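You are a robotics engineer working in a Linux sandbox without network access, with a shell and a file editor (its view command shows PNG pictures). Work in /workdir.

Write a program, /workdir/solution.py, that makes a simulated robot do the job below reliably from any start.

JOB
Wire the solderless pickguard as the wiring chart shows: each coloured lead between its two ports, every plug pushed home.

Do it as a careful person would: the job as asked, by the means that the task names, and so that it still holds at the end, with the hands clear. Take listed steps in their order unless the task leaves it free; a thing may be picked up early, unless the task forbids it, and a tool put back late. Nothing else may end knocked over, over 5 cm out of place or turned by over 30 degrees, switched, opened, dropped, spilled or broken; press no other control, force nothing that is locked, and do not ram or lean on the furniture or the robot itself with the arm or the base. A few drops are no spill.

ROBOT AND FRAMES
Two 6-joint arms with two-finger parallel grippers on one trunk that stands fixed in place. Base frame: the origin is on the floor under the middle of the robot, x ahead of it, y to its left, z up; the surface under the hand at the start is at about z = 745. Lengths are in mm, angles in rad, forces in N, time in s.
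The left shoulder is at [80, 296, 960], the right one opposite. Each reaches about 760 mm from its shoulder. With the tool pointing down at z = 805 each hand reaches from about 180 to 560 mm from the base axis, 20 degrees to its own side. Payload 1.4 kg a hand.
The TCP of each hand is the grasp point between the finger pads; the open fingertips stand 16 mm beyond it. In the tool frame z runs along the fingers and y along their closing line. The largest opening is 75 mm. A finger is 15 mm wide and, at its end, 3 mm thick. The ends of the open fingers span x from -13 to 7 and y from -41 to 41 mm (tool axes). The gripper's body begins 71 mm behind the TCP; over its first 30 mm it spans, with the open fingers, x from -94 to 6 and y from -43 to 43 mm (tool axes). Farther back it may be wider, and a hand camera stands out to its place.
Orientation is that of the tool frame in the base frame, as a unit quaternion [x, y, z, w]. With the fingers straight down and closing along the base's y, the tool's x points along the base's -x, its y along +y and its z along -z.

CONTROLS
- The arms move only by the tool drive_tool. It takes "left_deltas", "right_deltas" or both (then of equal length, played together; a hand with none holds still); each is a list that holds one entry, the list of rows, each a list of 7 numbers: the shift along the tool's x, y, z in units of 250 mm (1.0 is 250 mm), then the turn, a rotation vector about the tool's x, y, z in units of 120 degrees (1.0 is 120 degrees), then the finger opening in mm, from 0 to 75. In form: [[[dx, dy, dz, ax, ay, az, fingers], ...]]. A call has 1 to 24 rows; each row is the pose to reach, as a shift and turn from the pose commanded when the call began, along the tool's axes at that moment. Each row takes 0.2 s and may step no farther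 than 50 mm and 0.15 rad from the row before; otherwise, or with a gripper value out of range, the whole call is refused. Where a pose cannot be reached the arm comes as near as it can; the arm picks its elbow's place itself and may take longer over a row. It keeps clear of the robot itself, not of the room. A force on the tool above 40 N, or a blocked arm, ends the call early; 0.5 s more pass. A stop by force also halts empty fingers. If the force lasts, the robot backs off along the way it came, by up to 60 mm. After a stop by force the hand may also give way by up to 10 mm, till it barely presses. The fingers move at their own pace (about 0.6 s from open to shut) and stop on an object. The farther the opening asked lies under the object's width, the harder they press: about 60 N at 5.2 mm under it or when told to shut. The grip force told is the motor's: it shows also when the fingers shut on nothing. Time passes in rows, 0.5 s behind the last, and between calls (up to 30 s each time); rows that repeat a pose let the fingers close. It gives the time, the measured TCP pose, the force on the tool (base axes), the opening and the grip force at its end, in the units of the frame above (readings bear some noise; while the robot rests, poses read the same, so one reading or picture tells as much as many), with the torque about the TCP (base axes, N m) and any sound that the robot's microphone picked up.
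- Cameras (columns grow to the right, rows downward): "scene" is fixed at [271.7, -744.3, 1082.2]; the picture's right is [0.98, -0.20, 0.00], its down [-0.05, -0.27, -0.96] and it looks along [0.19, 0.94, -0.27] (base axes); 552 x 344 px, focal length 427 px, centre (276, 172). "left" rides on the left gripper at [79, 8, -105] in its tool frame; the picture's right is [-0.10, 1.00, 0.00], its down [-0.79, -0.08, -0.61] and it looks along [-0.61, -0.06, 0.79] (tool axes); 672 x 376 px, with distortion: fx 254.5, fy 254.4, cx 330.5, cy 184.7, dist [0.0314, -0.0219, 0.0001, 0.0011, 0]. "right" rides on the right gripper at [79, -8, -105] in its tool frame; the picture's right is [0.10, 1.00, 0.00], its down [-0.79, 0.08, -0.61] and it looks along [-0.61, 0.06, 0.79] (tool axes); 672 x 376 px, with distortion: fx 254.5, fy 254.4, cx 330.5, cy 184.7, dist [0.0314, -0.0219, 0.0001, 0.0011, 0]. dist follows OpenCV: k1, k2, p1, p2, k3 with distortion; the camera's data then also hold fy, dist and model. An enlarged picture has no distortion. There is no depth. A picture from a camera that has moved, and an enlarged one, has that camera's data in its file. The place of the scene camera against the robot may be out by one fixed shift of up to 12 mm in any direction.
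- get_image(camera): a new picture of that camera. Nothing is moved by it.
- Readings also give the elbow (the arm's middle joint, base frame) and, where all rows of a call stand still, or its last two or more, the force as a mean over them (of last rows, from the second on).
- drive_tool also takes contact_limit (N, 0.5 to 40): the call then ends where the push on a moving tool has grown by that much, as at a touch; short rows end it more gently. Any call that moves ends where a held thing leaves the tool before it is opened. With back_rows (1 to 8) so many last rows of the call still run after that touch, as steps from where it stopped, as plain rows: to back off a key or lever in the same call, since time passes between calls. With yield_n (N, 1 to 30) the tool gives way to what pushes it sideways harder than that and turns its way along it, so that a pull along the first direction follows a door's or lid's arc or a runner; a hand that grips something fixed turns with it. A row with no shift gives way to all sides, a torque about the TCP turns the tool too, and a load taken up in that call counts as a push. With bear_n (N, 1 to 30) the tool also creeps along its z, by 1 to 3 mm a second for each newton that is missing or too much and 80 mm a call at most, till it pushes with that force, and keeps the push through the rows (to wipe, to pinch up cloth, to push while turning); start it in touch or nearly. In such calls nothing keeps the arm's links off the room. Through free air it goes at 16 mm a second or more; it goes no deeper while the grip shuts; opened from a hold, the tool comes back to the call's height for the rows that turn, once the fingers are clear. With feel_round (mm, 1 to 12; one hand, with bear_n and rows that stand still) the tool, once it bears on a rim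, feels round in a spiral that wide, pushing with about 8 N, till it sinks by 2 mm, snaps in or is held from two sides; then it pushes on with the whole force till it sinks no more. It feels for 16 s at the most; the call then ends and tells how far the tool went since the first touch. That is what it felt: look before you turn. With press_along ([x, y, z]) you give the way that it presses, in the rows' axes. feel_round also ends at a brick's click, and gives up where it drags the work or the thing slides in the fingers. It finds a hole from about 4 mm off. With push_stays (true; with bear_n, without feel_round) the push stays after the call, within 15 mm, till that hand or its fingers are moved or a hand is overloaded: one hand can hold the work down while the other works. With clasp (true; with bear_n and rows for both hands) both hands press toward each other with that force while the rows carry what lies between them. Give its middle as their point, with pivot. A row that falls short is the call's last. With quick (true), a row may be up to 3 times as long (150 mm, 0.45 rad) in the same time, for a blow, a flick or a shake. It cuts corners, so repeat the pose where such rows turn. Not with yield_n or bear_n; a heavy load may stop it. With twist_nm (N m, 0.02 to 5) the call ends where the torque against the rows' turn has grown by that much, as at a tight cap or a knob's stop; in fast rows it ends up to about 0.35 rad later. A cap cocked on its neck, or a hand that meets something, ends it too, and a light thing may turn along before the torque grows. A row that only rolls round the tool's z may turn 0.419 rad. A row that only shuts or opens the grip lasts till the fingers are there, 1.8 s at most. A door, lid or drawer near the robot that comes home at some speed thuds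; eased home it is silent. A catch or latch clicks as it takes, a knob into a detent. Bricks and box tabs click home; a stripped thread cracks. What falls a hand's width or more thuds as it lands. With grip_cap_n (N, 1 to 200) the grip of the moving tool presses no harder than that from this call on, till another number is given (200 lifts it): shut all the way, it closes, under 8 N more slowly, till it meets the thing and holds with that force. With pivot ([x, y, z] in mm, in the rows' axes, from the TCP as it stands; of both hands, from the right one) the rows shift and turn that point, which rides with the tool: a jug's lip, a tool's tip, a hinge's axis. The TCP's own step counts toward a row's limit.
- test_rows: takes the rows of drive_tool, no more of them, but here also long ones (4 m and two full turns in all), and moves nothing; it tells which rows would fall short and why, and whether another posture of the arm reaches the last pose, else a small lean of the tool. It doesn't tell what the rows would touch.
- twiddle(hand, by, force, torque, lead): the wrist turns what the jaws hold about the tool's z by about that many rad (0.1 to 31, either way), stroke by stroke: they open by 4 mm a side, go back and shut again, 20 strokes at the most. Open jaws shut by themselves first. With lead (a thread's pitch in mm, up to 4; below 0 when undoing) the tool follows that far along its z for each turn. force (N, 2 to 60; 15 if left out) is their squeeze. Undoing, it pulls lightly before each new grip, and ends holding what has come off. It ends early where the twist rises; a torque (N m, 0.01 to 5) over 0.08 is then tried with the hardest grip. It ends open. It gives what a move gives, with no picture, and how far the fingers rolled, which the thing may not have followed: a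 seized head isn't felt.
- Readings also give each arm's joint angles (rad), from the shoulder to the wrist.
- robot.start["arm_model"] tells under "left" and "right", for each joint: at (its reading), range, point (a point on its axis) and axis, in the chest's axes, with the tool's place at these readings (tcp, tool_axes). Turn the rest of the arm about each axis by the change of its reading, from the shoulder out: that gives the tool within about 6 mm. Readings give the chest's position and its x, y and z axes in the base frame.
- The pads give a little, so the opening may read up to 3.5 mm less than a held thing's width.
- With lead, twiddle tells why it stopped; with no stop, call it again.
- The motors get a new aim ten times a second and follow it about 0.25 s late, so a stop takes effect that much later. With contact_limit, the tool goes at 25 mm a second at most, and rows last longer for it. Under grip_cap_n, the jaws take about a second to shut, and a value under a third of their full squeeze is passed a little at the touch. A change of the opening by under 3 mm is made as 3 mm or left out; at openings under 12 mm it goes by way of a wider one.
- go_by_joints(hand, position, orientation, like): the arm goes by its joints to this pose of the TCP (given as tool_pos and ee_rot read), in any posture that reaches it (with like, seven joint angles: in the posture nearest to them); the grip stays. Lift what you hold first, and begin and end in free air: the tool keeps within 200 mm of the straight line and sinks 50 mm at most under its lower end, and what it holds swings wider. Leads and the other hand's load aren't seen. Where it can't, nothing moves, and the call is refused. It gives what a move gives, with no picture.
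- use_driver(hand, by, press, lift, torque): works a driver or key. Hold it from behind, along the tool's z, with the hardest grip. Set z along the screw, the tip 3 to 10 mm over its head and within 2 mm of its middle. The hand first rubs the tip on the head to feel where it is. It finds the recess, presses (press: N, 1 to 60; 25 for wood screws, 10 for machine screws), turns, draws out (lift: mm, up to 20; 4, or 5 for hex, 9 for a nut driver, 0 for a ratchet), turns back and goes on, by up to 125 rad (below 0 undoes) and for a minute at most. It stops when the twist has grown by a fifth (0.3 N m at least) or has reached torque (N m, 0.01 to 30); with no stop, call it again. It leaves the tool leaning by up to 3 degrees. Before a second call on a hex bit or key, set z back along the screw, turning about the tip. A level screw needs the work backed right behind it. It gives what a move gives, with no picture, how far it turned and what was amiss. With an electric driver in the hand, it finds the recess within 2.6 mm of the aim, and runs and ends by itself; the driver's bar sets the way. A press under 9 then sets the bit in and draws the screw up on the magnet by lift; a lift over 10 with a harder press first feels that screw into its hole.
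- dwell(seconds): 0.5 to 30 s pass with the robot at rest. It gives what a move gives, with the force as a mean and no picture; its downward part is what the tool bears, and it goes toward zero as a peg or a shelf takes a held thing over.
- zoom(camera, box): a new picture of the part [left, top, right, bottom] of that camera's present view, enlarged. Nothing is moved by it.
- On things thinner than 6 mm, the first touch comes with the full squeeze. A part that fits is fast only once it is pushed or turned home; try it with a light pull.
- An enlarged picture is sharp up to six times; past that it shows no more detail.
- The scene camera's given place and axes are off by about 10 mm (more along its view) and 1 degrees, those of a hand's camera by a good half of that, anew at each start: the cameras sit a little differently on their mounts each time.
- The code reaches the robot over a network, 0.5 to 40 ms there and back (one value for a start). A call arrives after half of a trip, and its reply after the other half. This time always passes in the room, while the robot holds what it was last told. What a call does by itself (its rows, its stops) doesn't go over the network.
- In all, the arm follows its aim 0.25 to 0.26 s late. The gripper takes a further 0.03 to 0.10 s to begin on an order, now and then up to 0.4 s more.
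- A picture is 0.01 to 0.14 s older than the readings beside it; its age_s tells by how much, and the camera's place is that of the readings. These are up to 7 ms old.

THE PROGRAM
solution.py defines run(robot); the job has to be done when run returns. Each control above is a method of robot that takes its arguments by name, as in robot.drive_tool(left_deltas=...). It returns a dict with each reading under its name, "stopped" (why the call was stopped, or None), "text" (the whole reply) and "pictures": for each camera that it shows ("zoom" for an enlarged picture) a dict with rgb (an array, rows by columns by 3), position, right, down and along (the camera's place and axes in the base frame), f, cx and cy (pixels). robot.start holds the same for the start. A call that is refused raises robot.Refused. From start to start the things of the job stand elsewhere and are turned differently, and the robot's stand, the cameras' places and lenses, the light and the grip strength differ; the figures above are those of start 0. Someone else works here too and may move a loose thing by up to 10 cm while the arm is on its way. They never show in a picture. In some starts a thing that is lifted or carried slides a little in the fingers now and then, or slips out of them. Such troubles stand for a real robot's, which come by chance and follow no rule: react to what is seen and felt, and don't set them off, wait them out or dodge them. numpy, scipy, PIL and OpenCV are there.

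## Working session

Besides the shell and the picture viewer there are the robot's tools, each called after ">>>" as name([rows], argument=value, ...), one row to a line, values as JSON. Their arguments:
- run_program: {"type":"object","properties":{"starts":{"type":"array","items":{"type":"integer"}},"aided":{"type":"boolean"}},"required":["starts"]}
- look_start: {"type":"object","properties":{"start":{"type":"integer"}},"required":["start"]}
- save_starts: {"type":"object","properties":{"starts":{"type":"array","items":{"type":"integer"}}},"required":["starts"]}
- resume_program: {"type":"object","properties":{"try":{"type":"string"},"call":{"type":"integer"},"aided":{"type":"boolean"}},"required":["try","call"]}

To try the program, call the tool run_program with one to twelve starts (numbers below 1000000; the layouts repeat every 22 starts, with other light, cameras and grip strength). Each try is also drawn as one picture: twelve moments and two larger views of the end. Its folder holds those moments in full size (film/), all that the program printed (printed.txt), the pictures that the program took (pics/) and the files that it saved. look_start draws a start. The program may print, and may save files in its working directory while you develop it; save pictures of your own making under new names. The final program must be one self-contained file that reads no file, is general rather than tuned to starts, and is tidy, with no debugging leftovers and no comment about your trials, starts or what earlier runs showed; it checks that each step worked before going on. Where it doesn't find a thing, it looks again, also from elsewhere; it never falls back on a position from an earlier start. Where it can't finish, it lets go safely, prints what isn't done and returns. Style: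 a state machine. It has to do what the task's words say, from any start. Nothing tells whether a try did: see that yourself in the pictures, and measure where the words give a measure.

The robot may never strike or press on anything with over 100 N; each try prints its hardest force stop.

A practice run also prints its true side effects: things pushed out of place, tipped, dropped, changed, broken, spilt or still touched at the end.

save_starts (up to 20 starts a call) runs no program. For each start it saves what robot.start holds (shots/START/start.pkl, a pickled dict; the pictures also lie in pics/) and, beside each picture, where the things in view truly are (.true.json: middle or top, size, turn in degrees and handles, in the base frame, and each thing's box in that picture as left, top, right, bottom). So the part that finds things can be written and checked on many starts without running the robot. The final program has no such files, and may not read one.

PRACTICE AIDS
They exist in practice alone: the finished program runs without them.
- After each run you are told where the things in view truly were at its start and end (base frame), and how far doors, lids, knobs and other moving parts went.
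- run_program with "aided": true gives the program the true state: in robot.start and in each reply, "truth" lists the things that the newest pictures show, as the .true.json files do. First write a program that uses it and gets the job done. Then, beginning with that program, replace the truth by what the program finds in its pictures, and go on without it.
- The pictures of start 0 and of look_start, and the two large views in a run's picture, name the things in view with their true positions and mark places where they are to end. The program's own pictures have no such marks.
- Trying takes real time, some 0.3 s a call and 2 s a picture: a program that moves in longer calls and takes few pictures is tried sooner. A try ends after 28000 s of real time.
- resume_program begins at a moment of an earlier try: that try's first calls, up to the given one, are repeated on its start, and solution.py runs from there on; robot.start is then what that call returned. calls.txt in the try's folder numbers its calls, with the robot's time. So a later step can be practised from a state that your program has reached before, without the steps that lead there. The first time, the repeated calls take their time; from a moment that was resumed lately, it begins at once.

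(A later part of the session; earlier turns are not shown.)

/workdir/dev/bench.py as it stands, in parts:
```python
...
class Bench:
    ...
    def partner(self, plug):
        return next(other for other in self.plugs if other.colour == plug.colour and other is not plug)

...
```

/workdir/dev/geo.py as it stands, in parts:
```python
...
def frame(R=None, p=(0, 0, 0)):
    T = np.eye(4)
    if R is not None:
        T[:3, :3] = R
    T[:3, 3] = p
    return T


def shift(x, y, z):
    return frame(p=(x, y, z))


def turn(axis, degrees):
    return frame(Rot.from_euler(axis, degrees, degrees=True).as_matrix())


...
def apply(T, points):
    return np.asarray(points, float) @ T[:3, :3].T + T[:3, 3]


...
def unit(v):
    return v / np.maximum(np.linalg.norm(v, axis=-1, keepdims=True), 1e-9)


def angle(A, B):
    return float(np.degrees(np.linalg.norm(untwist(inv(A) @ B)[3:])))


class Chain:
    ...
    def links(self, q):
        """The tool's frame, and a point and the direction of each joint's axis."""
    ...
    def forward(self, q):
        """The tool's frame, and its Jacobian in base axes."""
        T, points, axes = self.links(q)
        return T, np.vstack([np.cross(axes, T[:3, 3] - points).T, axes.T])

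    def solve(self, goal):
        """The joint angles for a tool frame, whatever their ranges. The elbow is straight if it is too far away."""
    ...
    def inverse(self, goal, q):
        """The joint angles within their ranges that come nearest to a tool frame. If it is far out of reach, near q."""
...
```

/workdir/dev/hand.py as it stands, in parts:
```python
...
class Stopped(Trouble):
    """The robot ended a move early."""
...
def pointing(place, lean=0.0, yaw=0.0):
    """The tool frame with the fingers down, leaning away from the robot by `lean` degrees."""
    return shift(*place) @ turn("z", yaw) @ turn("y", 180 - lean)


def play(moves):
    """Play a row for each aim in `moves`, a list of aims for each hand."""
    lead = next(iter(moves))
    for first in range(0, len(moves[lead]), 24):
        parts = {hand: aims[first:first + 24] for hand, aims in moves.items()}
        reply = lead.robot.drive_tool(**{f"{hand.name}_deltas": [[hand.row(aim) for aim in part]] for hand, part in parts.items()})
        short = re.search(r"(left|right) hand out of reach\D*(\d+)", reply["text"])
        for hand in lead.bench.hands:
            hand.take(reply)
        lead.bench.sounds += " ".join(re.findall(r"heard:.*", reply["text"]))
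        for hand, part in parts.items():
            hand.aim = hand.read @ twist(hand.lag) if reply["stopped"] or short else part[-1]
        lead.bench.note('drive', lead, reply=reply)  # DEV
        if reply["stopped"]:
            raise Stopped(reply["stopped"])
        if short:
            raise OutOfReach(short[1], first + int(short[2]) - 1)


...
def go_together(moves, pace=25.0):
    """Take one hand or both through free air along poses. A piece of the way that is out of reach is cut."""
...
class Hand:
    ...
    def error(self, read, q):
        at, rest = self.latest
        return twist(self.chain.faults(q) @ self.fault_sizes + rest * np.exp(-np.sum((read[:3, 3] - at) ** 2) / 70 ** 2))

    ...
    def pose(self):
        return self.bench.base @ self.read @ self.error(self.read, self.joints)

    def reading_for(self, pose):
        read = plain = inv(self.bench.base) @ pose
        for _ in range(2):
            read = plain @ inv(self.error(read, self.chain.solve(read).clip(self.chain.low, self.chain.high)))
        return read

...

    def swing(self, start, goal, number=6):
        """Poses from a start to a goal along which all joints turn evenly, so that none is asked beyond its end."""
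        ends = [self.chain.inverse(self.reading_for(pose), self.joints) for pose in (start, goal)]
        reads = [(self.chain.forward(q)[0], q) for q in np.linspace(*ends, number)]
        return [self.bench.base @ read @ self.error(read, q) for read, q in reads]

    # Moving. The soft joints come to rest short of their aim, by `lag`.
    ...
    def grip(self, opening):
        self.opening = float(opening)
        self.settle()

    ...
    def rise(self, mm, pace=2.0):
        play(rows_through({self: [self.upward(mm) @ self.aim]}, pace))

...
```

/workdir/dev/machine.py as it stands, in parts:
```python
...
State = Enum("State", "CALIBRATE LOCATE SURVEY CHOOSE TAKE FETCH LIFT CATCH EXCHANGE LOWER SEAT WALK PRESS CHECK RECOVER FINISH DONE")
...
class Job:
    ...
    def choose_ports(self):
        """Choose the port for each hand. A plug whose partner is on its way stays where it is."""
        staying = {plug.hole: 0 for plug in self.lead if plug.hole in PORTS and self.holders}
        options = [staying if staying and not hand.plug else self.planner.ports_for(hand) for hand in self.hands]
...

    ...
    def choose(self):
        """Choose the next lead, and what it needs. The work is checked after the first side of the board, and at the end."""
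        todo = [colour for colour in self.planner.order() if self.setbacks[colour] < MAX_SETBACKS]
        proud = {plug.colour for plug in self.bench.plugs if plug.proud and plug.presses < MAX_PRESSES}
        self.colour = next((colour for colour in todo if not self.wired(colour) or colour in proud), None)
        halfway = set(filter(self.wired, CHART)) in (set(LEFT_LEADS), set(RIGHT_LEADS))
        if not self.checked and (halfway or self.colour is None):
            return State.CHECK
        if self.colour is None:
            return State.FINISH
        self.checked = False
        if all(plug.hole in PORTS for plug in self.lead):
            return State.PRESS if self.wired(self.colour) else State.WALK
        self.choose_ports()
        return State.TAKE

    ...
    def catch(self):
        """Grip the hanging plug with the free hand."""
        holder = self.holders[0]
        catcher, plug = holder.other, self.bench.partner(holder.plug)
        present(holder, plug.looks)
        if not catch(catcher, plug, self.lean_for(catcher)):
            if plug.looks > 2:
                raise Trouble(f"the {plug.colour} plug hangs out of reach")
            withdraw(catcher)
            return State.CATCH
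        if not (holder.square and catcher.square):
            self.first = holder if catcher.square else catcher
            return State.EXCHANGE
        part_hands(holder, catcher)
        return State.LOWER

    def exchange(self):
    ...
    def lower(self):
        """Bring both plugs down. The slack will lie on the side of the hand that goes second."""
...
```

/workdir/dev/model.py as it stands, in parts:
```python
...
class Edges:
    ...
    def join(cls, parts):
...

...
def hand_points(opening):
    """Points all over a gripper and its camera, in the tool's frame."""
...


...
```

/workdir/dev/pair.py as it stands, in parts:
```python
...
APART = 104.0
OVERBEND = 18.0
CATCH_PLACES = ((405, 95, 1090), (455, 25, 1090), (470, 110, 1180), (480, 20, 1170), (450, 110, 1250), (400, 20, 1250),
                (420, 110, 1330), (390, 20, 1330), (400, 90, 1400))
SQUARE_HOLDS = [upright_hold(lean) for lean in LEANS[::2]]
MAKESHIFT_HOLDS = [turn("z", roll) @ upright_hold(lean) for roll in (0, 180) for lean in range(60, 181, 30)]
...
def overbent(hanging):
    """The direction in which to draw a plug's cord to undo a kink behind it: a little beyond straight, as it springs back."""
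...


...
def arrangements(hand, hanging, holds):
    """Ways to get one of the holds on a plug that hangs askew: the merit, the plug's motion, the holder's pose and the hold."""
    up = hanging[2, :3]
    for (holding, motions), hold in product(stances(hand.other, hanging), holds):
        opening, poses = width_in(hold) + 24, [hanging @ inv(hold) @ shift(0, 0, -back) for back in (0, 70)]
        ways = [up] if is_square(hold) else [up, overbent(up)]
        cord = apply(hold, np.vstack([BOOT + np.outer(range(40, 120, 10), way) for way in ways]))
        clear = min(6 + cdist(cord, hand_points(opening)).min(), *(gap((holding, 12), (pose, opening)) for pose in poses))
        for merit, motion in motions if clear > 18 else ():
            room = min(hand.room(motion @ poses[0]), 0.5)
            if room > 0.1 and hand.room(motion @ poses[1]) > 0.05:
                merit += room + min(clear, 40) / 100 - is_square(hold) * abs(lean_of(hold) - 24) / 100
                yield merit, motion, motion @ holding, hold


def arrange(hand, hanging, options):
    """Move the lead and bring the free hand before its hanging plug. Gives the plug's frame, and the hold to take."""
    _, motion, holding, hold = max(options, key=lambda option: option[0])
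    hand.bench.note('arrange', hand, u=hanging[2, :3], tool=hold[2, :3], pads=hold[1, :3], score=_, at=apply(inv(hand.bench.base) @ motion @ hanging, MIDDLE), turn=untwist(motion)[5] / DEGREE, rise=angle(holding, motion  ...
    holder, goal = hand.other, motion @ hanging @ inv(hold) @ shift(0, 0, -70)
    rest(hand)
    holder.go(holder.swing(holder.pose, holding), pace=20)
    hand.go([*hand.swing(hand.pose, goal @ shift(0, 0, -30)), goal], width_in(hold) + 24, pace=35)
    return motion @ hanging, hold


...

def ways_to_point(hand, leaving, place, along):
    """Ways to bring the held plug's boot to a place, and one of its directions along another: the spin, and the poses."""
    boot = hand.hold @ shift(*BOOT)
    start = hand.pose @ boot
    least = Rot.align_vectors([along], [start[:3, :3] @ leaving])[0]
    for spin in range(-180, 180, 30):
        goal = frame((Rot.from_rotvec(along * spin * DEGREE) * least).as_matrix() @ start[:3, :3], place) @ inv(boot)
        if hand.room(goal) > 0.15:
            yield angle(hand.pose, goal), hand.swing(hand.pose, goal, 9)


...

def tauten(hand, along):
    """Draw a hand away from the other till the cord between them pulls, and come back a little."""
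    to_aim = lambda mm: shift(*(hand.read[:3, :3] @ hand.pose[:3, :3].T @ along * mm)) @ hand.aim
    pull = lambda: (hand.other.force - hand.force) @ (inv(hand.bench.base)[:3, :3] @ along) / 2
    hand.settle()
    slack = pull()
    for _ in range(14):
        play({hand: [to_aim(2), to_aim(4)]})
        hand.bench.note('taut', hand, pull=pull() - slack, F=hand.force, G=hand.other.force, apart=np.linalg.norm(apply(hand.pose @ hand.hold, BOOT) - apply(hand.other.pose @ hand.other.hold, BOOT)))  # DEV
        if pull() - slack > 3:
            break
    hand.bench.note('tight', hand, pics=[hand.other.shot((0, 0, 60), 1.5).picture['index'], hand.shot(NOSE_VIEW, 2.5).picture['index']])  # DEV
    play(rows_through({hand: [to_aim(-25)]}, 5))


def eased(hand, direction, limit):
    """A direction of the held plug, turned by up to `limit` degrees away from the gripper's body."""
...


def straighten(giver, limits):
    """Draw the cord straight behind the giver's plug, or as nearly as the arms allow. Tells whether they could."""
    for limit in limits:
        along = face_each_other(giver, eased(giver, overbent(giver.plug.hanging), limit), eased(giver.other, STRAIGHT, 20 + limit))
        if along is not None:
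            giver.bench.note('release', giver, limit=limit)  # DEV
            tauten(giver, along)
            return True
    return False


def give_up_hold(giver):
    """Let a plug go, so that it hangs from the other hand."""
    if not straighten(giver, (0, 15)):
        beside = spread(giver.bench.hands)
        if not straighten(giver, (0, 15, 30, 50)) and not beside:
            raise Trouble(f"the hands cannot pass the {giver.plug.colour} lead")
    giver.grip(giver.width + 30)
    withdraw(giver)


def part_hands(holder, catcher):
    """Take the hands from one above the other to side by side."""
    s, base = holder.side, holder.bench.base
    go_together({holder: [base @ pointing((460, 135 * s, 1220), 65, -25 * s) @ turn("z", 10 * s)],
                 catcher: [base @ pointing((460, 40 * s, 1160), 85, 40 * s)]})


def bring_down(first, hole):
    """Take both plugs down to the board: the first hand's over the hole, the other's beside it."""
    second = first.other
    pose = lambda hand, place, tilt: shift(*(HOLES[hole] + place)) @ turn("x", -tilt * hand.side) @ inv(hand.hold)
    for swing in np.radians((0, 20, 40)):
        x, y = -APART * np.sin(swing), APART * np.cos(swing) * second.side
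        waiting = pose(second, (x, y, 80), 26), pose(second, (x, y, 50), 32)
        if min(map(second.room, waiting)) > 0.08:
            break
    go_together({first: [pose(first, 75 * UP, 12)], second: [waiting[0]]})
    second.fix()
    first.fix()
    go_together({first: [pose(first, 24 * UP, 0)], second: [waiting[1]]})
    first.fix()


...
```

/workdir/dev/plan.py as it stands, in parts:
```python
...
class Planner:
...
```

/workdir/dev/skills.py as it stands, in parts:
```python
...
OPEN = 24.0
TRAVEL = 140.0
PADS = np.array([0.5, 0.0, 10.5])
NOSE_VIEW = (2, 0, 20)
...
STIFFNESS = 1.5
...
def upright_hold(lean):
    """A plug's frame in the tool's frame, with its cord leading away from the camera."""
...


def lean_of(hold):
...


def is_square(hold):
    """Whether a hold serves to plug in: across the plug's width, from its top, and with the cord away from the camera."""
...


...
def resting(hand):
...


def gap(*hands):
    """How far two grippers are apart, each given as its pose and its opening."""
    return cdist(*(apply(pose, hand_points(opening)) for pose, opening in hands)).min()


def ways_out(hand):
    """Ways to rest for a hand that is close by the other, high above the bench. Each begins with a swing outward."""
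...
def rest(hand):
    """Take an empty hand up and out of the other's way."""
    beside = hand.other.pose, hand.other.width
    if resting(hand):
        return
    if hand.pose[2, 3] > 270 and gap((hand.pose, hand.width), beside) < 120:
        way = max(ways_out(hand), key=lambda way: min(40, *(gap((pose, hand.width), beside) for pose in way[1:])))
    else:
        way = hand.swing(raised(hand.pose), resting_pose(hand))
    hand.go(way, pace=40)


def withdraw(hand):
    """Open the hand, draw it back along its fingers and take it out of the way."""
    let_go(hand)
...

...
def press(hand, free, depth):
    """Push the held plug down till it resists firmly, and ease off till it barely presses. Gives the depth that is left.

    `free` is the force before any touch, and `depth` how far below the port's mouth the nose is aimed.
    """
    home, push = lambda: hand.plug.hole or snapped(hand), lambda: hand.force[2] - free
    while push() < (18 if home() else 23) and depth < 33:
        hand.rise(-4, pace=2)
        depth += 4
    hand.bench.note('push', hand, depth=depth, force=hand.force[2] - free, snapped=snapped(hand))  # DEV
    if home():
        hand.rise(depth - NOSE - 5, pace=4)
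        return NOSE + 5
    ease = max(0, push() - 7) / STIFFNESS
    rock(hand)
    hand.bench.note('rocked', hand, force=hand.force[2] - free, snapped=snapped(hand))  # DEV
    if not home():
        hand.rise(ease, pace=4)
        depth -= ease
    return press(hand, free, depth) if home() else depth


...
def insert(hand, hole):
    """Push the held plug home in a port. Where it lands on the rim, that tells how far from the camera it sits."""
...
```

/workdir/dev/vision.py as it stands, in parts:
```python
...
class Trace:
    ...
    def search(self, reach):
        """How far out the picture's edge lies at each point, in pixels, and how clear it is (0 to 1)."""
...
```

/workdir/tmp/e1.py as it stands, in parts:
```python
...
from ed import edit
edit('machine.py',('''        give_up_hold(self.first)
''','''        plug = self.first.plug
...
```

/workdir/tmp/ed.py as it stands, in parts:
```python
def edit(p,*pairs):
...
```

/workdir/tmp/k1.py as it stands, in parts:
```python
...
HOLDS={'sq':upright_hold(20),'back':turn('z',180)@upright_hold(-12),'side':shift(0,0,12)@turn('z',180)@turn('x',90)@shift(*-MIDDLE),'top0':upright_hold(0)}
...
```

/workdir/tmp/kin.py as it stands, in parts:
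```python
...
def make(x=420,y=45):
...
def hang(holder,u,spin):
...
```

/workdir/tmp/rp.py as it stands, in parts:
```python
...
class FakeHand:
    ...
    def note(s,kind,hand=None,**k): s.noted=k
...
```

View /workdir/tmp/m.png

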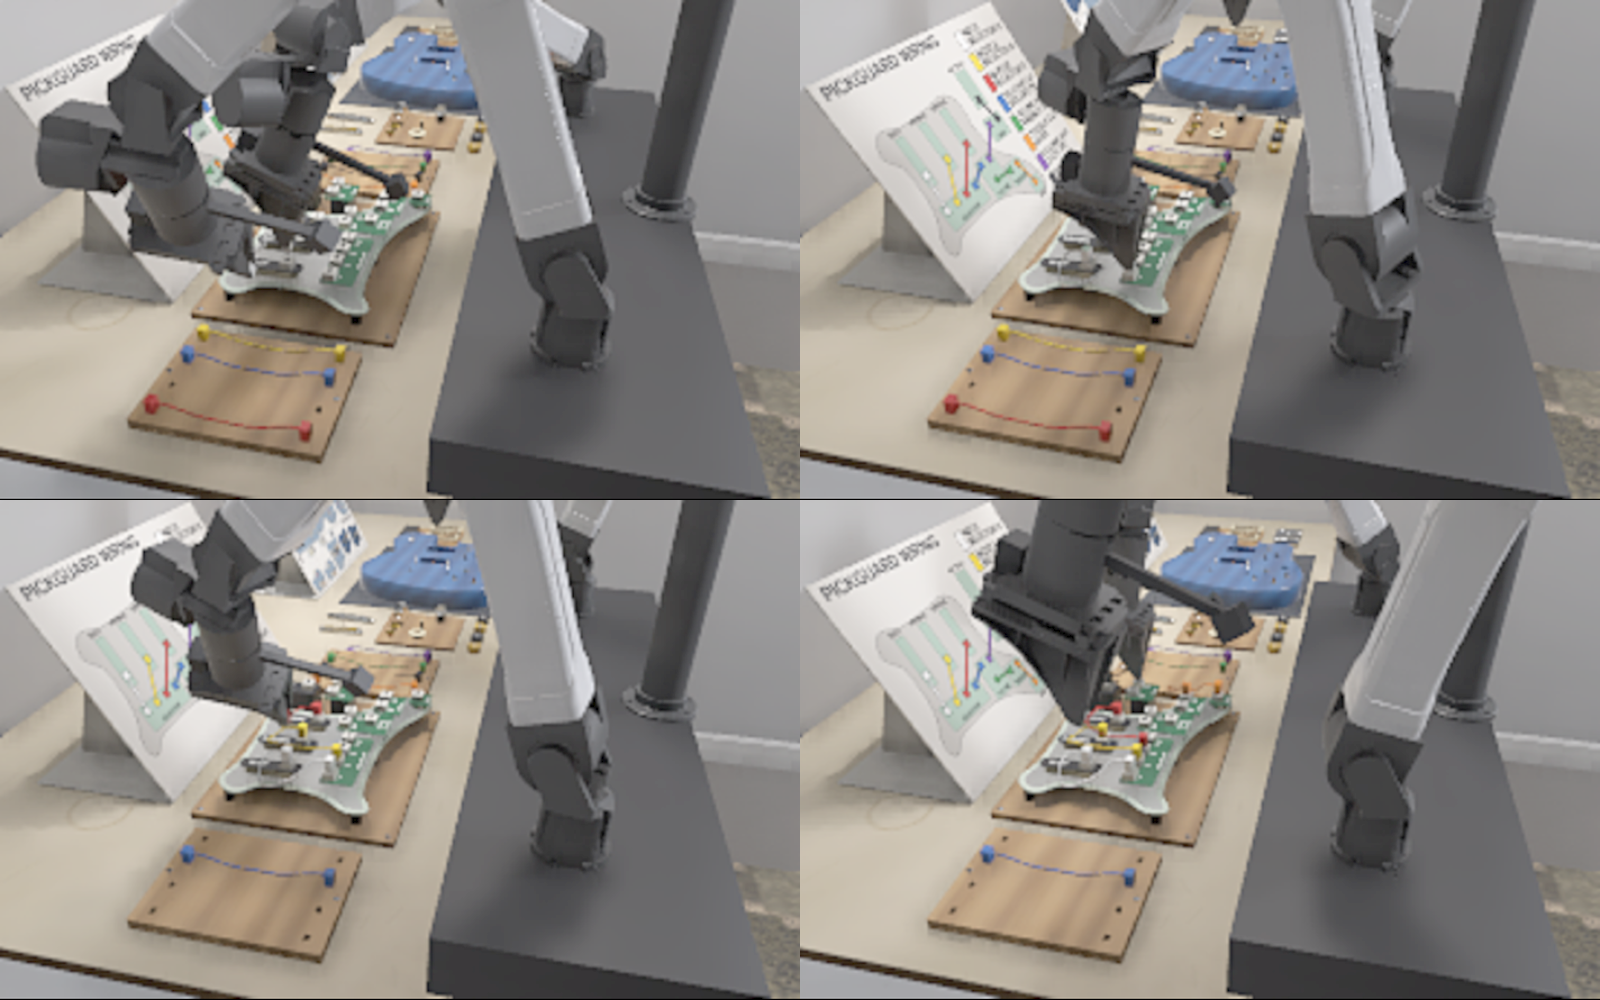

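```bash
cd /workdir/tmp; python - <<'E'
import sys; sys.path.insert(0,'/workdir/tmp')
from ed import edit
edit('hand.py',
('''    def swing(self, start, goal, number=6):
        """Poses from a start to a goal along which all joints turn evenly, so that none is asked beyond its end."""
        ends = [self.chain.inverse(self.reading_for(pose), self.joints) for pose in (start, goal)]
        reads = [(self.chain.forward(q)[0], q) for q in np.linspace(*ends, number)]
        return [self.bench.base @ read @ self.error(read, q) for read, q in reads]
''','''    def swing(self, start, goal, number=6, detour=0.0):
        """Poses from a start to a goal along which all joints turn evenly, but for a detour of so many rad at half way."""
        ends = [self.chain.inverse(self.reading_for(pose), self.joints) for pose in (start, goal)]
        path = np.linspace(*ends, number) + np.sin(np.linspace(0, np.pi, number))[:, None] * detour
        reads = [(self.chain.forward(q)[0], q) for q in path]
        return [self.bench.base @ read @ self.error(read, q) for read, q in reads]

    def body(self, pose, opening):
        """Balls that fill the gripper, the wrist's motors and the forearm: their middles and their radii."""
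        _, points, axes = self.chain.links(self.chain.solve(inv(self.bench.base) @ pose))
        arm = np.vstack([np.linspace(points[2], points[3], 10), np.linspace(points[3], points[4] + 25 * self.side * axes[4], 4)])
        gripper = apply(pose, hand_points(opening))
        return np.vstack([gripper, apply(self.bench.base, arm)]), np.repeat((0, 36), (len(gripper), len(arm)))
'''),
('''        short = re.search(r"(left|right) hand out of reach\\D*(\\d+)", reply["text"])
''','''        short = re.search(r"(left|right) hand out of reach\\D*(\\d+)(.*other arm)?", reply["text"])
'''),
('''        if reply["stopped"]:
            raise Stopped(reply["stopped"])
''','''        if reply["stopped"] or short and short[3]:
            raise Stopped(reply["stopped"] or "the arms are in each other's way")
'''))
edit('skills.py',
('''def gap(*hands):
    """How far two grippers are apart, each given as its pose and its opening."""
    return cdist(*(apply(pose, hand_points(opening)) for pose, opening in hands)).min()
''','''def gap(hand, pose, opening, other_pose=None):
    """How far a hand at a pose is from the other hand, at its present pose or another, with their wrists and forearms."""
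    other = hand.other
    (a, a_radii), (b, b_radii) = hand.body(pose, opening), other.body(other.pose if other_pose is None else other_pose, other.width)
    return (cdist(a, b) - a_radii[:, None] - b_radii).min()
'''),
('''    beside = hand.other.pose, hand.other.width
    if resting(hand):
        return
    if hand.pose[2, 3] > 270 and gap((hand.pose, hand.width), beside) < 120:
        way = max(ways_out(hand), key=lambda way: min(40, *(gap((pose, hand.width), beside) for pose in way[1:])))
''','''    if resting(hand):
        return
    if hand.pose[2, 3] > HIGH and gap(hand, hand.pose, hand.width) < 120:
        way = max(ways_out(hand), key=lambda way: min(40, *(gap(hand, pose, hand.width) for pose in way[1:])))
'''),
('TRAVEL = 140.0\n','TRAVEL, HIGH = 140.0, 270.0\n'),
('''        hand.rise(-4, pace=2)
        depth += 4
''','''        step = np.clip((24 - push()) / STIFFNESS, 2, 4)
        hand.rise(-step, pace=2)
        depth += step
'''))
edit('pair.py',
(('        clear = min(6 + cdist(cord','def arrange('),'''        slack = cdist(cord, hand_points(opening)).min()
        for merit, motion in motions if slack > 12 else ():
            room = min(hand.room(motion @ poses[0]), 0.5)
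            if room > 0.1 and hand.room(motion @ poses[1]) > 0.05:
                clear = min(6 + slack, *(gap(hand, motion @ pose, opening, motion @ holding) for pose in poses))
                merit += room + min(clear, 40) / 100 - is_square(hold) * abs(lean_of(hold) - 24) / 100
                if clear > 18:
                    yield merit, motion, motion @ holding, hold


'''),
(('def ways_to_point(','def tauten('),'''def slackened(ways):
    """The ways of two hands that hold a lead, shifted toward each other so that the cord stays slack."""
    boots = np.array([[pose @ hand.hold @ shift(*BOOT) for pose in way] for hand, way in ways.items()])
    apart, signs = (boots[1] - boots[0])[:, :3, 3], np.array([1, -1])
    lengths = np.linalg.norm(apart, axis=1)
    bends = np.arccos(0.999 * (boots[..., :3, 0] * unit(apart)).sum(2).T * signs) / np.pi
    allowed = np.minimum(np.linspace(lengths[0], lengths[-1], len(lengths)), CORD - 8 - 35 * (bends ** 2).sum(1))
    excess = unit(apart) * np.maximum(0, lengths - allowed)[:, None] / 2
    return {hand: [shift(*(sign * d)) @ pose for pose, d in zip(ways[hand], excess)][1:] for sign, hand in zip(signs, ways)}


def glide(options, detours):
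    """Take both hands, with a lead between them, to a pair of goals. Gives the index of that pair, or None.

    The first pair that can be reached directly is taken. If there is none, so many detours are tried.
    """
    hand, dice = next(iter(options[0])), np.random.default_rng(0)
    needs = np.minimum(MIN_GAP, gap(hand, hand.pose, hand.width) + 3 * np.arange(14))
    tries = [(k, np.zeros((2, 6))) for k in range(len(options))]
    tries += [(k % min(len(options), 8), dice.normal(0, DETOUR, (2, 6))) for k in range(detours)]
    for k, detour in tries:
        ways = slackened({hand: hand.swing(hand.pose, goal, 15, d) for (hand, goal), d in zip(options[k].items(), detour)})
        if (all(gap(hand, a, hand.width, b) > need for a, b, need in zip(ways[hand], ways[hand.other], needs))
                and all(hand.room(pose) > 0.02 for hand, way in ways.items() for pose in way)):
            hand.bench.note('glide', hand, k=k, of=len(options), detour=np.abs(detour).max())  # DEV
            go_together(ways, pace=15)
            return k
    return None


def poses_to_point(hand, leaving, place, along):
    """Poses that bring the held plug's boot to a place, and one of its directions along another."""
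    boot = hand.hold @ shift(*BOOT)
    start = hand.pose @ boot
    least = Rot.align_vectors([along], [start[:3, :3] @ leaving])[0]
    turns = [Rot.from_rotvec(along * spin * DEGREE) * least for spin in range(-180, 180, 30)]
    poses = [frame(R.as_matrix() @ start[:3, :3], place) @ inv(boot) for R in turns]
    return [pose for pose in poses if hand.room(pose) > 0.15]


def face_each_other(giver, leaving, kept_leaving, detours):
    """Bring the hands side by side, so that each plug has the other in a given direction of its own.

    Gives the direction toward the giver's plug; None if the arms cannot do it.
    """
    keeper, base, options = giver.other, giver.bench.base, []
    middle = apply(base, (430, 0, 1120))
    for dip, heading in product((60, 40, 20, 0), (-30, 0, 30, 60)):
        along = (base @ turn("z", (90 + heading) * giver.side) @ turn("y", dip))[:3, 0]
        for kept, given in product(poses_to_point(keeper, kept_leaving, middle - 62 * along, along),
                                   poses_to_point(giver, leaving, middle + 62 * along, -along)):
            if gap(giver, given, 30, kept) > MIN_GAP + 3:
                cost = angle(keeper.pose, kept) + angle(giver.pose, given) - 2 * dip
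                options.append((cost, along, {keeper: kept, giver: given}))
    options.sort(key=lambda option: option[0])
    chosen = glide([goals for *_, goals in options], detours) if options else None
    chosen is None or giver.bench.note('face', giver, cost=options[chosen][0], along=options[chosen][1], leaving=leaving, n=len(options))  # DEV
    return None if chosen is None else options[chosen][1]


'''),
(('def straighten(','def bring_down('),'''def give_up_hold(giver):
    """Let a plug go, to hang from the other hand. The cord is first drawn straight behind it, as nearly as the arms allow."""
    for limit, detours in ((0, 0), (15, 0), (0, 150), (15, 150), (30, 150), (50, 300)):
        leaving = eased(giver, overbent(giver.plug.hanging), limit), eased(giver.other, STRAIGHT, 20 + limit)
        along = face_each_other(giver, *leaving, detours)
        if along is not None:
            giver.bench.note('release', giver, limit=limit)  # DEV
            tauten(giver, along)
            break
    giver.grip(giver.width + 30)
    withdraw(giver)


def part_hands(upper, lower):
    """Take the hands from one above the other to side by side. Tells whether there was a way."""
    s, base = upper.side, upper.bench.base
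    goals = {upper: base @ pointing((460, 135 * s, 1220), 65, -25 * s) @ turn("z", 10 * s),
             lower: base @ pointing((460, 40 * s, 1160), 85, 40 * s)}
    return glide([goals], 600) is not None


'''),
('OVERBEND = 18.0\n','OVERBEND = 18.0\nMIN_GAP = 18.0\nDETOUR = np.array([0.15, 0.15, 0.2, 0.4, 0.4, 0.5])\n'))
edit('machine.py',
('''        if not (holder.square and catcher.square):
            self.first = holder if catcher.square else catcher
            return State.EXCHANGE
        part_hands(holder, catcher)
        return State.LOWER
''','''        self.first = holder if catcher.square else catcher
        return State.LOWER if holder.square and catcher.square else State.EXCHANGE
'''),
('''        self.choose_ports()
        ports, final =''','''        lower, upper = sorted(self.hands, key=lambda hand: hand.pose[2, 3])
        if lower.pose[2, 3] > HIGH and not part_hands(upper, lower):
            self.first = lower
            return State.EXCHANGE
        self.choose_ports()
        ports, final ='''))
E
cat ed.py; grep -n "hanging\b" ../dev/bench.py
cat > k13.py <<'E'
"""random catch cases through to the board; true clearance watched"""
from kin import *
from k1 import HOLDS
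import zlib
def trial(seed,usual=False,verbose=False):
    g=np.random.default_rng(seed); side=g.integers(2)
    hk='sq' if usual else g.choice(['sq','sq','sq','back','side','top0'])
    r,job=make(*[(420,45),(370,45),(470,-105),(420,95)][g.integers(4)]); H=job.hands[side]; C=H.other; b=job.bench; H.plug=b.plugs[0]; H.hold=HOLDS[hk] if hk!='sq' else upright_hold(g.choice([12,12,16,24])); H.square=hk=='sq'; H.opening=0
    H.plug.hanging=STRAIGHT; job.planner=Planner(b); job.colour='red'; job.choose_ports(); out=[]
    b.note=lambda kind,h=None,**k: out.append(kind+' '+' '.join(f'{a}={np.round(np.array(v,float),2)}' for a,v in k.items() if a in('k','of','detour','limit','n','turn','rise','looks'))) if kind in('arrange','glide','release','no way') else None
    st=dict(gap=999,far=0,at='',fat=''); state=State.CATCH; cur=[None]
    def watch():
        P={h:b.base@r.T[h.name] for h in job.hands}; w=H.width,C.width; C.width=r.w[C.name]; d=gap(H,P[H],r.w[H.name],P[C]); C.width=w[1]
        if d<st['gap']: st['gap'],st['at']=d,[f.name for f in traceback.extract_stack() if f.name not in('watch','drive_tool','play','go_together','go','trial','<module>','<listcomp>')][-2:]
        if H.plug and C.plug and H.opening==C.opening==0:
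            F={h:P[h]@h.hold for h in P}; d=np.linalg.norm(apply(F[C],BOOT)-apply(F[H],BOOT))
            if d>st['far']: st['far'],st['fat']=d,state.name
    r.watch=watch; pair.tauten=lambda h,a:None; t=time.time()
    for h in job.hands: h.fix=lambda *a,**k:None
    rel={}
    def new(amount):
        rel['u']=unit(STRAIGHT+g.normal(0,amount,3)); rel['spin']=g.normal(0,100*amount); rel.pop('look',None)
    new(0.08 if usual else g.choice([.3,.6,1.2]))
    def sight(hand,colour,exp,*a):
        holder=hand.other; plug=b.partner(holder.plug)
        if rel.get('look')!=plug.looks:
            rel['look']=plug.looks; F=hang(holder,rel['u'],rel['spin']+180*(plug.looks%2==0)); rel['T']=F; return F
        return exp
    pair.sight_loose=sight
    try:
        for _ in range(14):
            was=state; state=getattr(job,state.name.lower())()
            if was is State.EXCHANGE: new(.3)
            if state is State.SEAT: break
        res='ok' if state is State.SEAT else 'LOOP'
    except Trouble as e: res='FAIL '+state.name+' '+str(e)
    bad=res!='ok' or st['gap']<12 or st['far']>140
    print(seed,H.name[0],hk,res,'gap %.0f'%st['gap'],st['at'],'far %.0f'%st['far'],st['fat'],'%.0fs'%(time.time()-t),'<<<<' if bad else '',*(['\n      '+o for o in out] if bad or verbose else [o for o in out if 'glide' in o and 'detour=0.0' not in o]),flush=True)
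import traceback
if __name__=='__main__':
    for s in range(int(sys.argv[2]),int(sys.argv[3])): trial(s,sys.argv[1]=='usual',len(sys.argv)>4)
E
python k13.py usual 0 8 v
```

```text
def edit(p,*pairs):
    p='/workdir/dev/'+p; s=open(p).read()
    for a,b in pairs:
        if isinstance(a,tuple): i=s.index(a[0]); j=s.index(a[1],i) if a[1] else len(s); s=s[:i]+b+s[j:]; continue
        assert s.count(a)==1,(p,a,s.count(a))
        s=s.replace(a,b)
    open(p,'w').write(s)
11:    `hanging` is the direction, in the plug's frame, that points up when it hangs from its cord.
16:        self.row, self.hanging = HOLES[hole][1], STRAIGHT
0 r sq ok gap 42 ['lower', 'bring_down'] far 126 LOWER 1s  
      glide k=0.0 of=1.0 detour=0.0
1 l sq ok gap 42 ['lower', 'bring_down'] far 130 LOWER 1s  
      glide k=0.0 of=1.0 detour=0.0
2 r sq ok gap 41 ['lower', 'bring_down'] far 126 LOWER 1s  
      glide k=0.0 of=1.0 detour=0.0
3 r sq ok gap 41 ['lower', 'bring_down'] far 126 LOWER 1s  
      glide k=0.0 of=1.0 detour=0.0
4 r sq ok gap 42 ['lower', 'bring_down'] far 130 LOWER 1s  
      glide k=0.0 of=1.0 detour=0.0
5 r sq ok gap 41 ['lower', 'bring_down'] far 126 LOWER 1s  
      glide k=0.0 of=1.0 detour=0.0
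6 l sq ok gap 41 ['lower', 'bring_down'] far 126 LOWER 1s  
      glide k=0.0 of=1.0 detour=0.0
7 r sq ok gap 42 ['lower', 'bring_down'] far 126 LOWER 1s  
      glide k=0.0 of=1.0 detour=0.0
```

```bash
cd /workdir/tmp; (OMP_NUM_THREADS=1 timeout 560 python k13.py odd 0 40 > k13a.log 2>&1 &) ; OMP_NUM_THREADS=1 timeout 560 python k13.py odd 40 80 > k13b.log 2>&1; sleep 5; cat k13a.log k13b.log | cut -c1-200
```

```text
0 r back ok gap 24 ['face_each_other', 'glide'] far 137 EXCHANGE 10s  glide k=3.0 of=8.0 detour=1.24
1 l back ok gap 40 ['face_each_other', 'glide'] far 136 EXCHANGE 5s 
2 r sq ok gap 19 ['catch', 'arrange'] far 127 EXCHANGE 18s  glide k=0.0 of=55.0 detour=0.56
3 r sq ok gap 43 ['lower', 'bring_down'] far 123 LOWER 3s 
4 r top0 ok gap 31 ['give_up_hold', 'withdraw'] far 124 EXCHANGE 4s 
5 r side ok gap 19 ['face_each_other', 'glide'] far 135 EXCHANGE 16s 
6 l back ok gap 25 ['face_each_other', 'glide'] far 130 EXCHANGE 13s  glide k=1.0 of=3.0 detour=0.55
7 r back ok gap 31 ['catch', 'close_in'] far 136 EXCHANGE 9s 
8 r sq ok gap 45 ['lower', 'bring_down'] far 129 LOWER 3s 
9 l top0 ok gap 20 ['face_each_other', 'glide'] far 129 LOWER 6s 
10 r top0 ok gap 22 ['face_each_other', 'glide'] far 129 EXCHANGE 7s  glide k=0.0 of=6.0 detour=0.52
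11 l sq ok gap 41 ['lower', 'bring_down'] far 116 LOWER 1s 
12 r sq ok gap 42 ['lower', 'bring_down'] far 129 LOWER 1s 
13 r top0 ok gap 33 ['face_each_other', 'glide'] far 125 LOWER 8s 
14 l side ok gap 35 ['face_each_other', 'glide'] far 136 EXCHANGE 6s 
15 r side ok gap 18 ['face_each_other', 'glide'] far 131 EXCHANGE 14s 
16 r back ok gap 40 ['face_each_other', 'glide'] far 133 EXCHANGE 6s 
17 r top0 ok gap 26 ['face_each_other', 'glide'] far 126 LOWER 4s 
18 r sq ok gap 40 ['arrange', 'rest'] far 129 LOWER 43s 
19 r sq ok gap 38 ['part_hands', 'glide'] far 128 LOWER 2s 
20 r sq ok gap 40 ['catch', 'sight_hanging'] far 125 LOWER 8s 
21 l side ok gap 24 ['face_each_other', 'glide'] far 138 EXCHANGE 9s  glide k=3.0 of=40.0 detour=1.24
22 r sq ok gap 42 ['lower', 'bring_down'] far 125 LOWER 9s 
23 l side ok gap 15 ['arrange', 'rest'] far 130 LOWER 7s 
24 l sq ok gap 42 ['lower', 'bring_down'] far 129 LOWER 2s 
25 r sq ok gap 18 ['face_each_other', 'glide'] far 131 EXCHANGE 10s 
26 r sq ok gap 42 ['lower', 'bring_down'] far 125 LOWER 1s 
27 l side ok gap 24 ['face_each_other', 'glide'] far 137 EXCHANGE 7s 
28 r top0 ok gap 20 ['face_each_other', 'glide'] far 130 LOWER 7s 
29 r sq ok gap 42 ['lower', 'bring_down'] far 126 LOWER 1s 
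30 l sq ok gap 26 ['face_each_other', 'glide'] far 130 EXCHANGE 8s 
31 r top0 ok gap 12 ['catch', 'close_in'] far 130 LOWER 5s <<<< 
      glide k=2.0 of=7.0 detour=0.58 
      release limit=15.0 
      glide k=0.0 of=1.0 detour=0.56
32 r sq ok gap 38 ['part_hands', 'glide'] far 127 LOWER 4s 
33 r sq ok gap 45 ['lower', 'bring_down'] far 127 LOWER 2s 
34 l sq ok gap 42 ['lower', 'bring_down'] far 130 LOWER 1s 
35 l sq ok gap 22 ['part_hands', 'glide'] far 127 LOWER 5s 
36 l sq ok gap 44 ['lower', 'bring_down'] far 128 LOWER 4s 
37 l side ok gap 15 ['arrange', 'rest'] far 136 EXCHANGE 17s 
38 l sq ok gap 44 ['lower', 'bring_down'] far 128 LOWER 3s 
39 r back ok gap 24 ['face_each_other', 'glide'] far 136 EXCHANGE 6s  glide k=0.0 of=3.0 detour=0.52
40 r side ok gap 3 ['withdraw', 'rest'] far 129 LOWER 39s <<<< 
      no way looks=1.0 
      arrange turn=0.0 rise=34.0 n=3.0 
      glide k=0.0 of=1.0 detour=0.0
41 r top0 ok gap 20 ['face_each_other', 'glide'] far 126 LOWER 12s 
42 l side ok gap 15 ['arrange', 'rest'] far 124 LOWER 10s  glide k=0.0 of=1.0 detour=0.63
43 r back ok gap 17 ['face_each_other', 'glide'] far 135 EXCHANGE 14s  glide k=5.0 of=23.0 detour=0.96
44 r sq ok gap 41 ['lower', 'bring_down'] far 125 LOWER 1s 
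45 r back ok gap 21 ['face_each_other', 'glide'] far 135 EXCHANGE 5s  glide k=6.0 of=10.0 detour=0.77
46 r top0 ok gap 33 ['face_each_other', 'glide'] far 127 EXCHANGE 6s 
47 l side ok gap 15 ['arrange', 'rest'] far 124 LOWER 11s  glide k=0.0 of=48.0 detour=0.56
48 l sq ok gap 38 ['part_hands', 'glide'] far 130 LOWER 3s  glide k=0.0 of=1.0 detour=0.58
49 l sq ok gap 41 ['catch', 'close_in'] far 126 LOWER 1s 
50 r side ok gap 19 ['face_each_other', 'glide'] far 130 LOWER 4s 
51 l top0 ok gap 28 ['catch', 'close_in'] far 126 EXCHANGE 17s  glide k=2.0 of=57.0 detour=0.52
52 r back ok gap 19 ['catch', 'close_in'] far 135 EXCHANGE 19s  glide k=2.0 of=25.0 detour=0.52
53 r sq ok gap 18 ['catch', 'arrange'] far 126 LOWER 32s 
54 l sq ok gap 29 ['part_hands', 'glide'] far 127 LOWER 3s 
55 r side ok gap 30 ['face_each_other', 'glide'] far 128 LOWER 8s 
56 l side ok gap 22 ['face_each_other', 'glide'] far 135 EXCHANGE 5s 
57 l side ok gap 24 ['face_each_other', 'glide'] far 136 EXCHANGE 3s 
58 r sq ok gap 42 ['part_hands', 'glide'] far 123 LOWER 3s 
59 r back ok gap 41 ['face_each_other', 'glide'] far 136 EXCHANGE 6s 
60 l sq ok gap 28 ['face_each_other', 'glide'] far 126 LOWER 7s 
61 l sq ok gap 36 ['part_hands', 'glide'] far 129 LOWER 5s  glide k=0.0 of=1.0 detour=0.74
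62 l back ok gap 26 ['face_each_other', 'glide'] far 137 EXCHANGE 14s  glide k=1.0 of=2.0 detour=0.84
63 l back ok gap 18 ['catch', 'close_in'] far 130 LOWER 22s  glide k=4.0 of=5.0 detour=0.63
64 r top0 ok gap 18 ['face_each_other', 'glide'] far 124 EXCHANGE 9s 
65 l sq ok gap 41 ['lower', 'bring_down'] far 124 LOWER 1s 
66 r top0 ok gap -14 ['withdraw', 'rest'] far 126 LOWER 27s <<<< 
      no way looks=1.0 
      arrange turn=-15.0 rise=34.0 n=2.0 
      glide k=0.0 of=1.0 detour=0.0
67 r sq ok gap 29 ['face_each_other', 'glide'] far 130 EXCHANGE 10s  glide k=0.0 of=3.0 detour=0.74
68 l sq ok gap 42 ['lower', 'bring_down'] far 130 LOWER 1s 
69 l back ok gap 41 ['lower', 'bring_down'] far 136 EXCHANGE 5s 
70 r sq ok gap 45 ['lower', 'bring_down'] far 128 LOWER 3s 
71 r sq ok gap 13 ['catch', 'close_in'] far 126 LOWER 1s 
72 r top0 ok gap 32 ['face_each_other', 'glide'] far 126 LOWER 3s 
73 r sq ok gap 41 ['lower', 'bring_down'] far 123 LOWER 1s 
74 l top0 ok gap 18 ['face_each_other', 'glide'] far 128 EXCHANGE 7s  glide k=3.0 of=7.0 detour=0.52
75 r sq ok gap 22 ['part_hands', 'glide'] far 122 LOWER 4s 
76 r side ok gap 20 ['face_each_other', 'glide'] far 135 EXCHANGE 13s 
77 l side ok gap 27 ['face_each_other', 'glide'] far 137 EXCHANGE 6s 
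78 r sq ok gap 42 ['lower', 'bring_down'] far 130 LOWER 1s 
79 l top0 ok gap 18 ['face_each_other', 'glide'] far 128 EXCHANGE 3s 
```

```bash
cd /workdir/tmp; cat > k14.py <<'E'
from k13 import *
orig=skills.ways_out
def wo(hand):
    W=list(orig(hand)); print('rest',hand.name,hand.joints,'other',hand.other.joints,'gap now %.0f'%gap(hand,hand.pose,hand.width))
    for w in W: print('    ',[round(gap(hand,p,hand.width)) for p in w])
    return W
skills.ways_out=wo
for s in map(int,sys.argv[1:]): trial(s,False,True)
E
python k14.py 40 66 23
```

```text
rest left [ 0.82 -0.21  2.18 -0.62  1.58 -0.  ] other [ 0.37 -0.11  1.25  0.65  1.34 -1.41] gap now 105
     [105, 118, 136, 160, 189, 220, 220, 265, 308, 340, 366, 392]
     [105, 126, 153, 180, 209, 238, 238, 271, 314, 345, 368, 392]
     [105, 109, 128, 153, 183, 216, 216, 255, 297, 334, 364, 392]
     [105, 116, 139, 169, 200, 230, 230, 258, 301, 338, 365, 392]
     [105, 123, 145, 174, 207, 242, 242, 287, 323, 347, 370, 392]
     [105, 133, 162, 194, 228, 262, 262, 295, 331, 352, 371, 392]
rest left [ 0.91  0.2   1.88 -0.72  1.68 -0.02] other [ 0.42 -0.1   1.24  0.66  1.98  1.45] gap now 47
     [47, 48, 53, 77, 111, 146, 146, 197, 242, 283, 321, 353]
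     [47, 48, 53, 78, 111, 146, 146, 202, 249, 287, 322, 353]
     [47, 35, 28, 58, 92, 125, 125, 181, 233, 278, 318, 353]
     [47, 34, 27, 58, 92, 126, 126, 184, 237, 281, 319, 353]
     [47, 62, 79, 110, 146, 184, 184, 223, 256, 290, 324, 353]
     [47, 64, 83, 113, 148, 186, 186, 232, 266, 295, 325, 353]
rest right [ 0.98 -0.02  0.96 -0.    2.45  0.85] other [ 0.85  0.27  1.56 -1.06  1.32 -1.76] gap now 68
     [68, 60, 46, 37, 28, 17, 17, 6, 46, 90, 127, 178]
     [68, 61, 49, 38, 29, 21, 21, 4, 20, 73, 116, 178]
     [68, 49, 23, 6, 1, 1, 1, 8, 49, 97, 132, 178]
     [68, 51, 31, 5, 2, 2, 2, 6, 34, 76, 122, 178]
40 r side ok gap 3 ['withdraw', 'rest'] far 129 LOWER 38s <<<< 
      no way looks=1.0 
      arrange turn=0.0 rise=34.0 n=3.0 
      glide k=0.0 of=1.0 detour=0.0
rest left [ 0.87  0.22  1.8  -0.66  1.63 -0.01] other [ 0.42 -0.1   1.24  0.66  1.98  1.45] gap now 37
     [37, 38, 53, 86, 123, 159, 159, 206, 249, 288, 323, 353]
     [37, 37, 52, 85, 122, 159, 159, 211, 256, 292, 324, 353]
     [37, 25, 38, 73, 107, 140, 140, 192, 240, 283, 320, 353]
     [37, 24, 37, 72, 106, 140, 140, 195, 245, 287, 321, 353]
     [37, 52, 76, 113, 152, 191, 191, 228, 261, 294, 326, 353]
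     [37, 53, 77, 113, 152, 192, 192, 237, 271, 299, 327, 353]
rest right [ 1.14  0.2   0.91 -0.72  2.72  0.21] other [ 0.9   0.29  1.55 -1.19  1.92  1.06] gap now 55
     [55, 41, 24, 23, 16, 9, 9, -14, 7, 16, 74, 135]
     [55, 42, 27, 15, 6, 7, 7, -22, -15, 10, 61, 135]
     [55, 30, 6, 4, -8, -30, -30, -16, 4, 16, 80, 135]
66 r top0 ok gap -14 ['withdraw', 'rest'] far 126 LOWER 28s <<<< 
      no way looks=1.0 
      arrange turn=-15.0 rise=34.0 n=2.0 
      glide k=0.0 of=1.0 detour=0.0
rest right [ 0.89  0.17  1.78 -0.59  1.65 -0.02] other [ 0.42 -0.1   1.24  0.66  1.98  1.45] gap now 15
     [15, 16, 32, 71, 109, 146, 146, 197, 243, 284, 321, 353]
     [15, 15, 32, 70, 109, 146, 146, 200, 248, 288, 322, 353]
     [15, 2, 23, 59, 93, 127, 127, 182, 234, 279, 318, 353]
     [15, 4, 23, 59, 93, 128, 128, 185, 238, 282, 319, 353]
     [15, 30, 53, 91, 132, 172, 172, 216, 254, 290, 324, 353]
     [15, 30, 54, 92, 133, 173, 173, 224, 263, 295, 325, 353]
23 l side ok gap 15 ['arrange', 'rest'] far 130 LOWER 8s  
      no way looks=1.0 
      arrange turn=-15.0 rise=0.0 n=119.0 
      glide k=8.0 of=57.0 detour=0.0 
      release limit=15.0 
      glide k=0.0 of=1.0 detour=0.0
```

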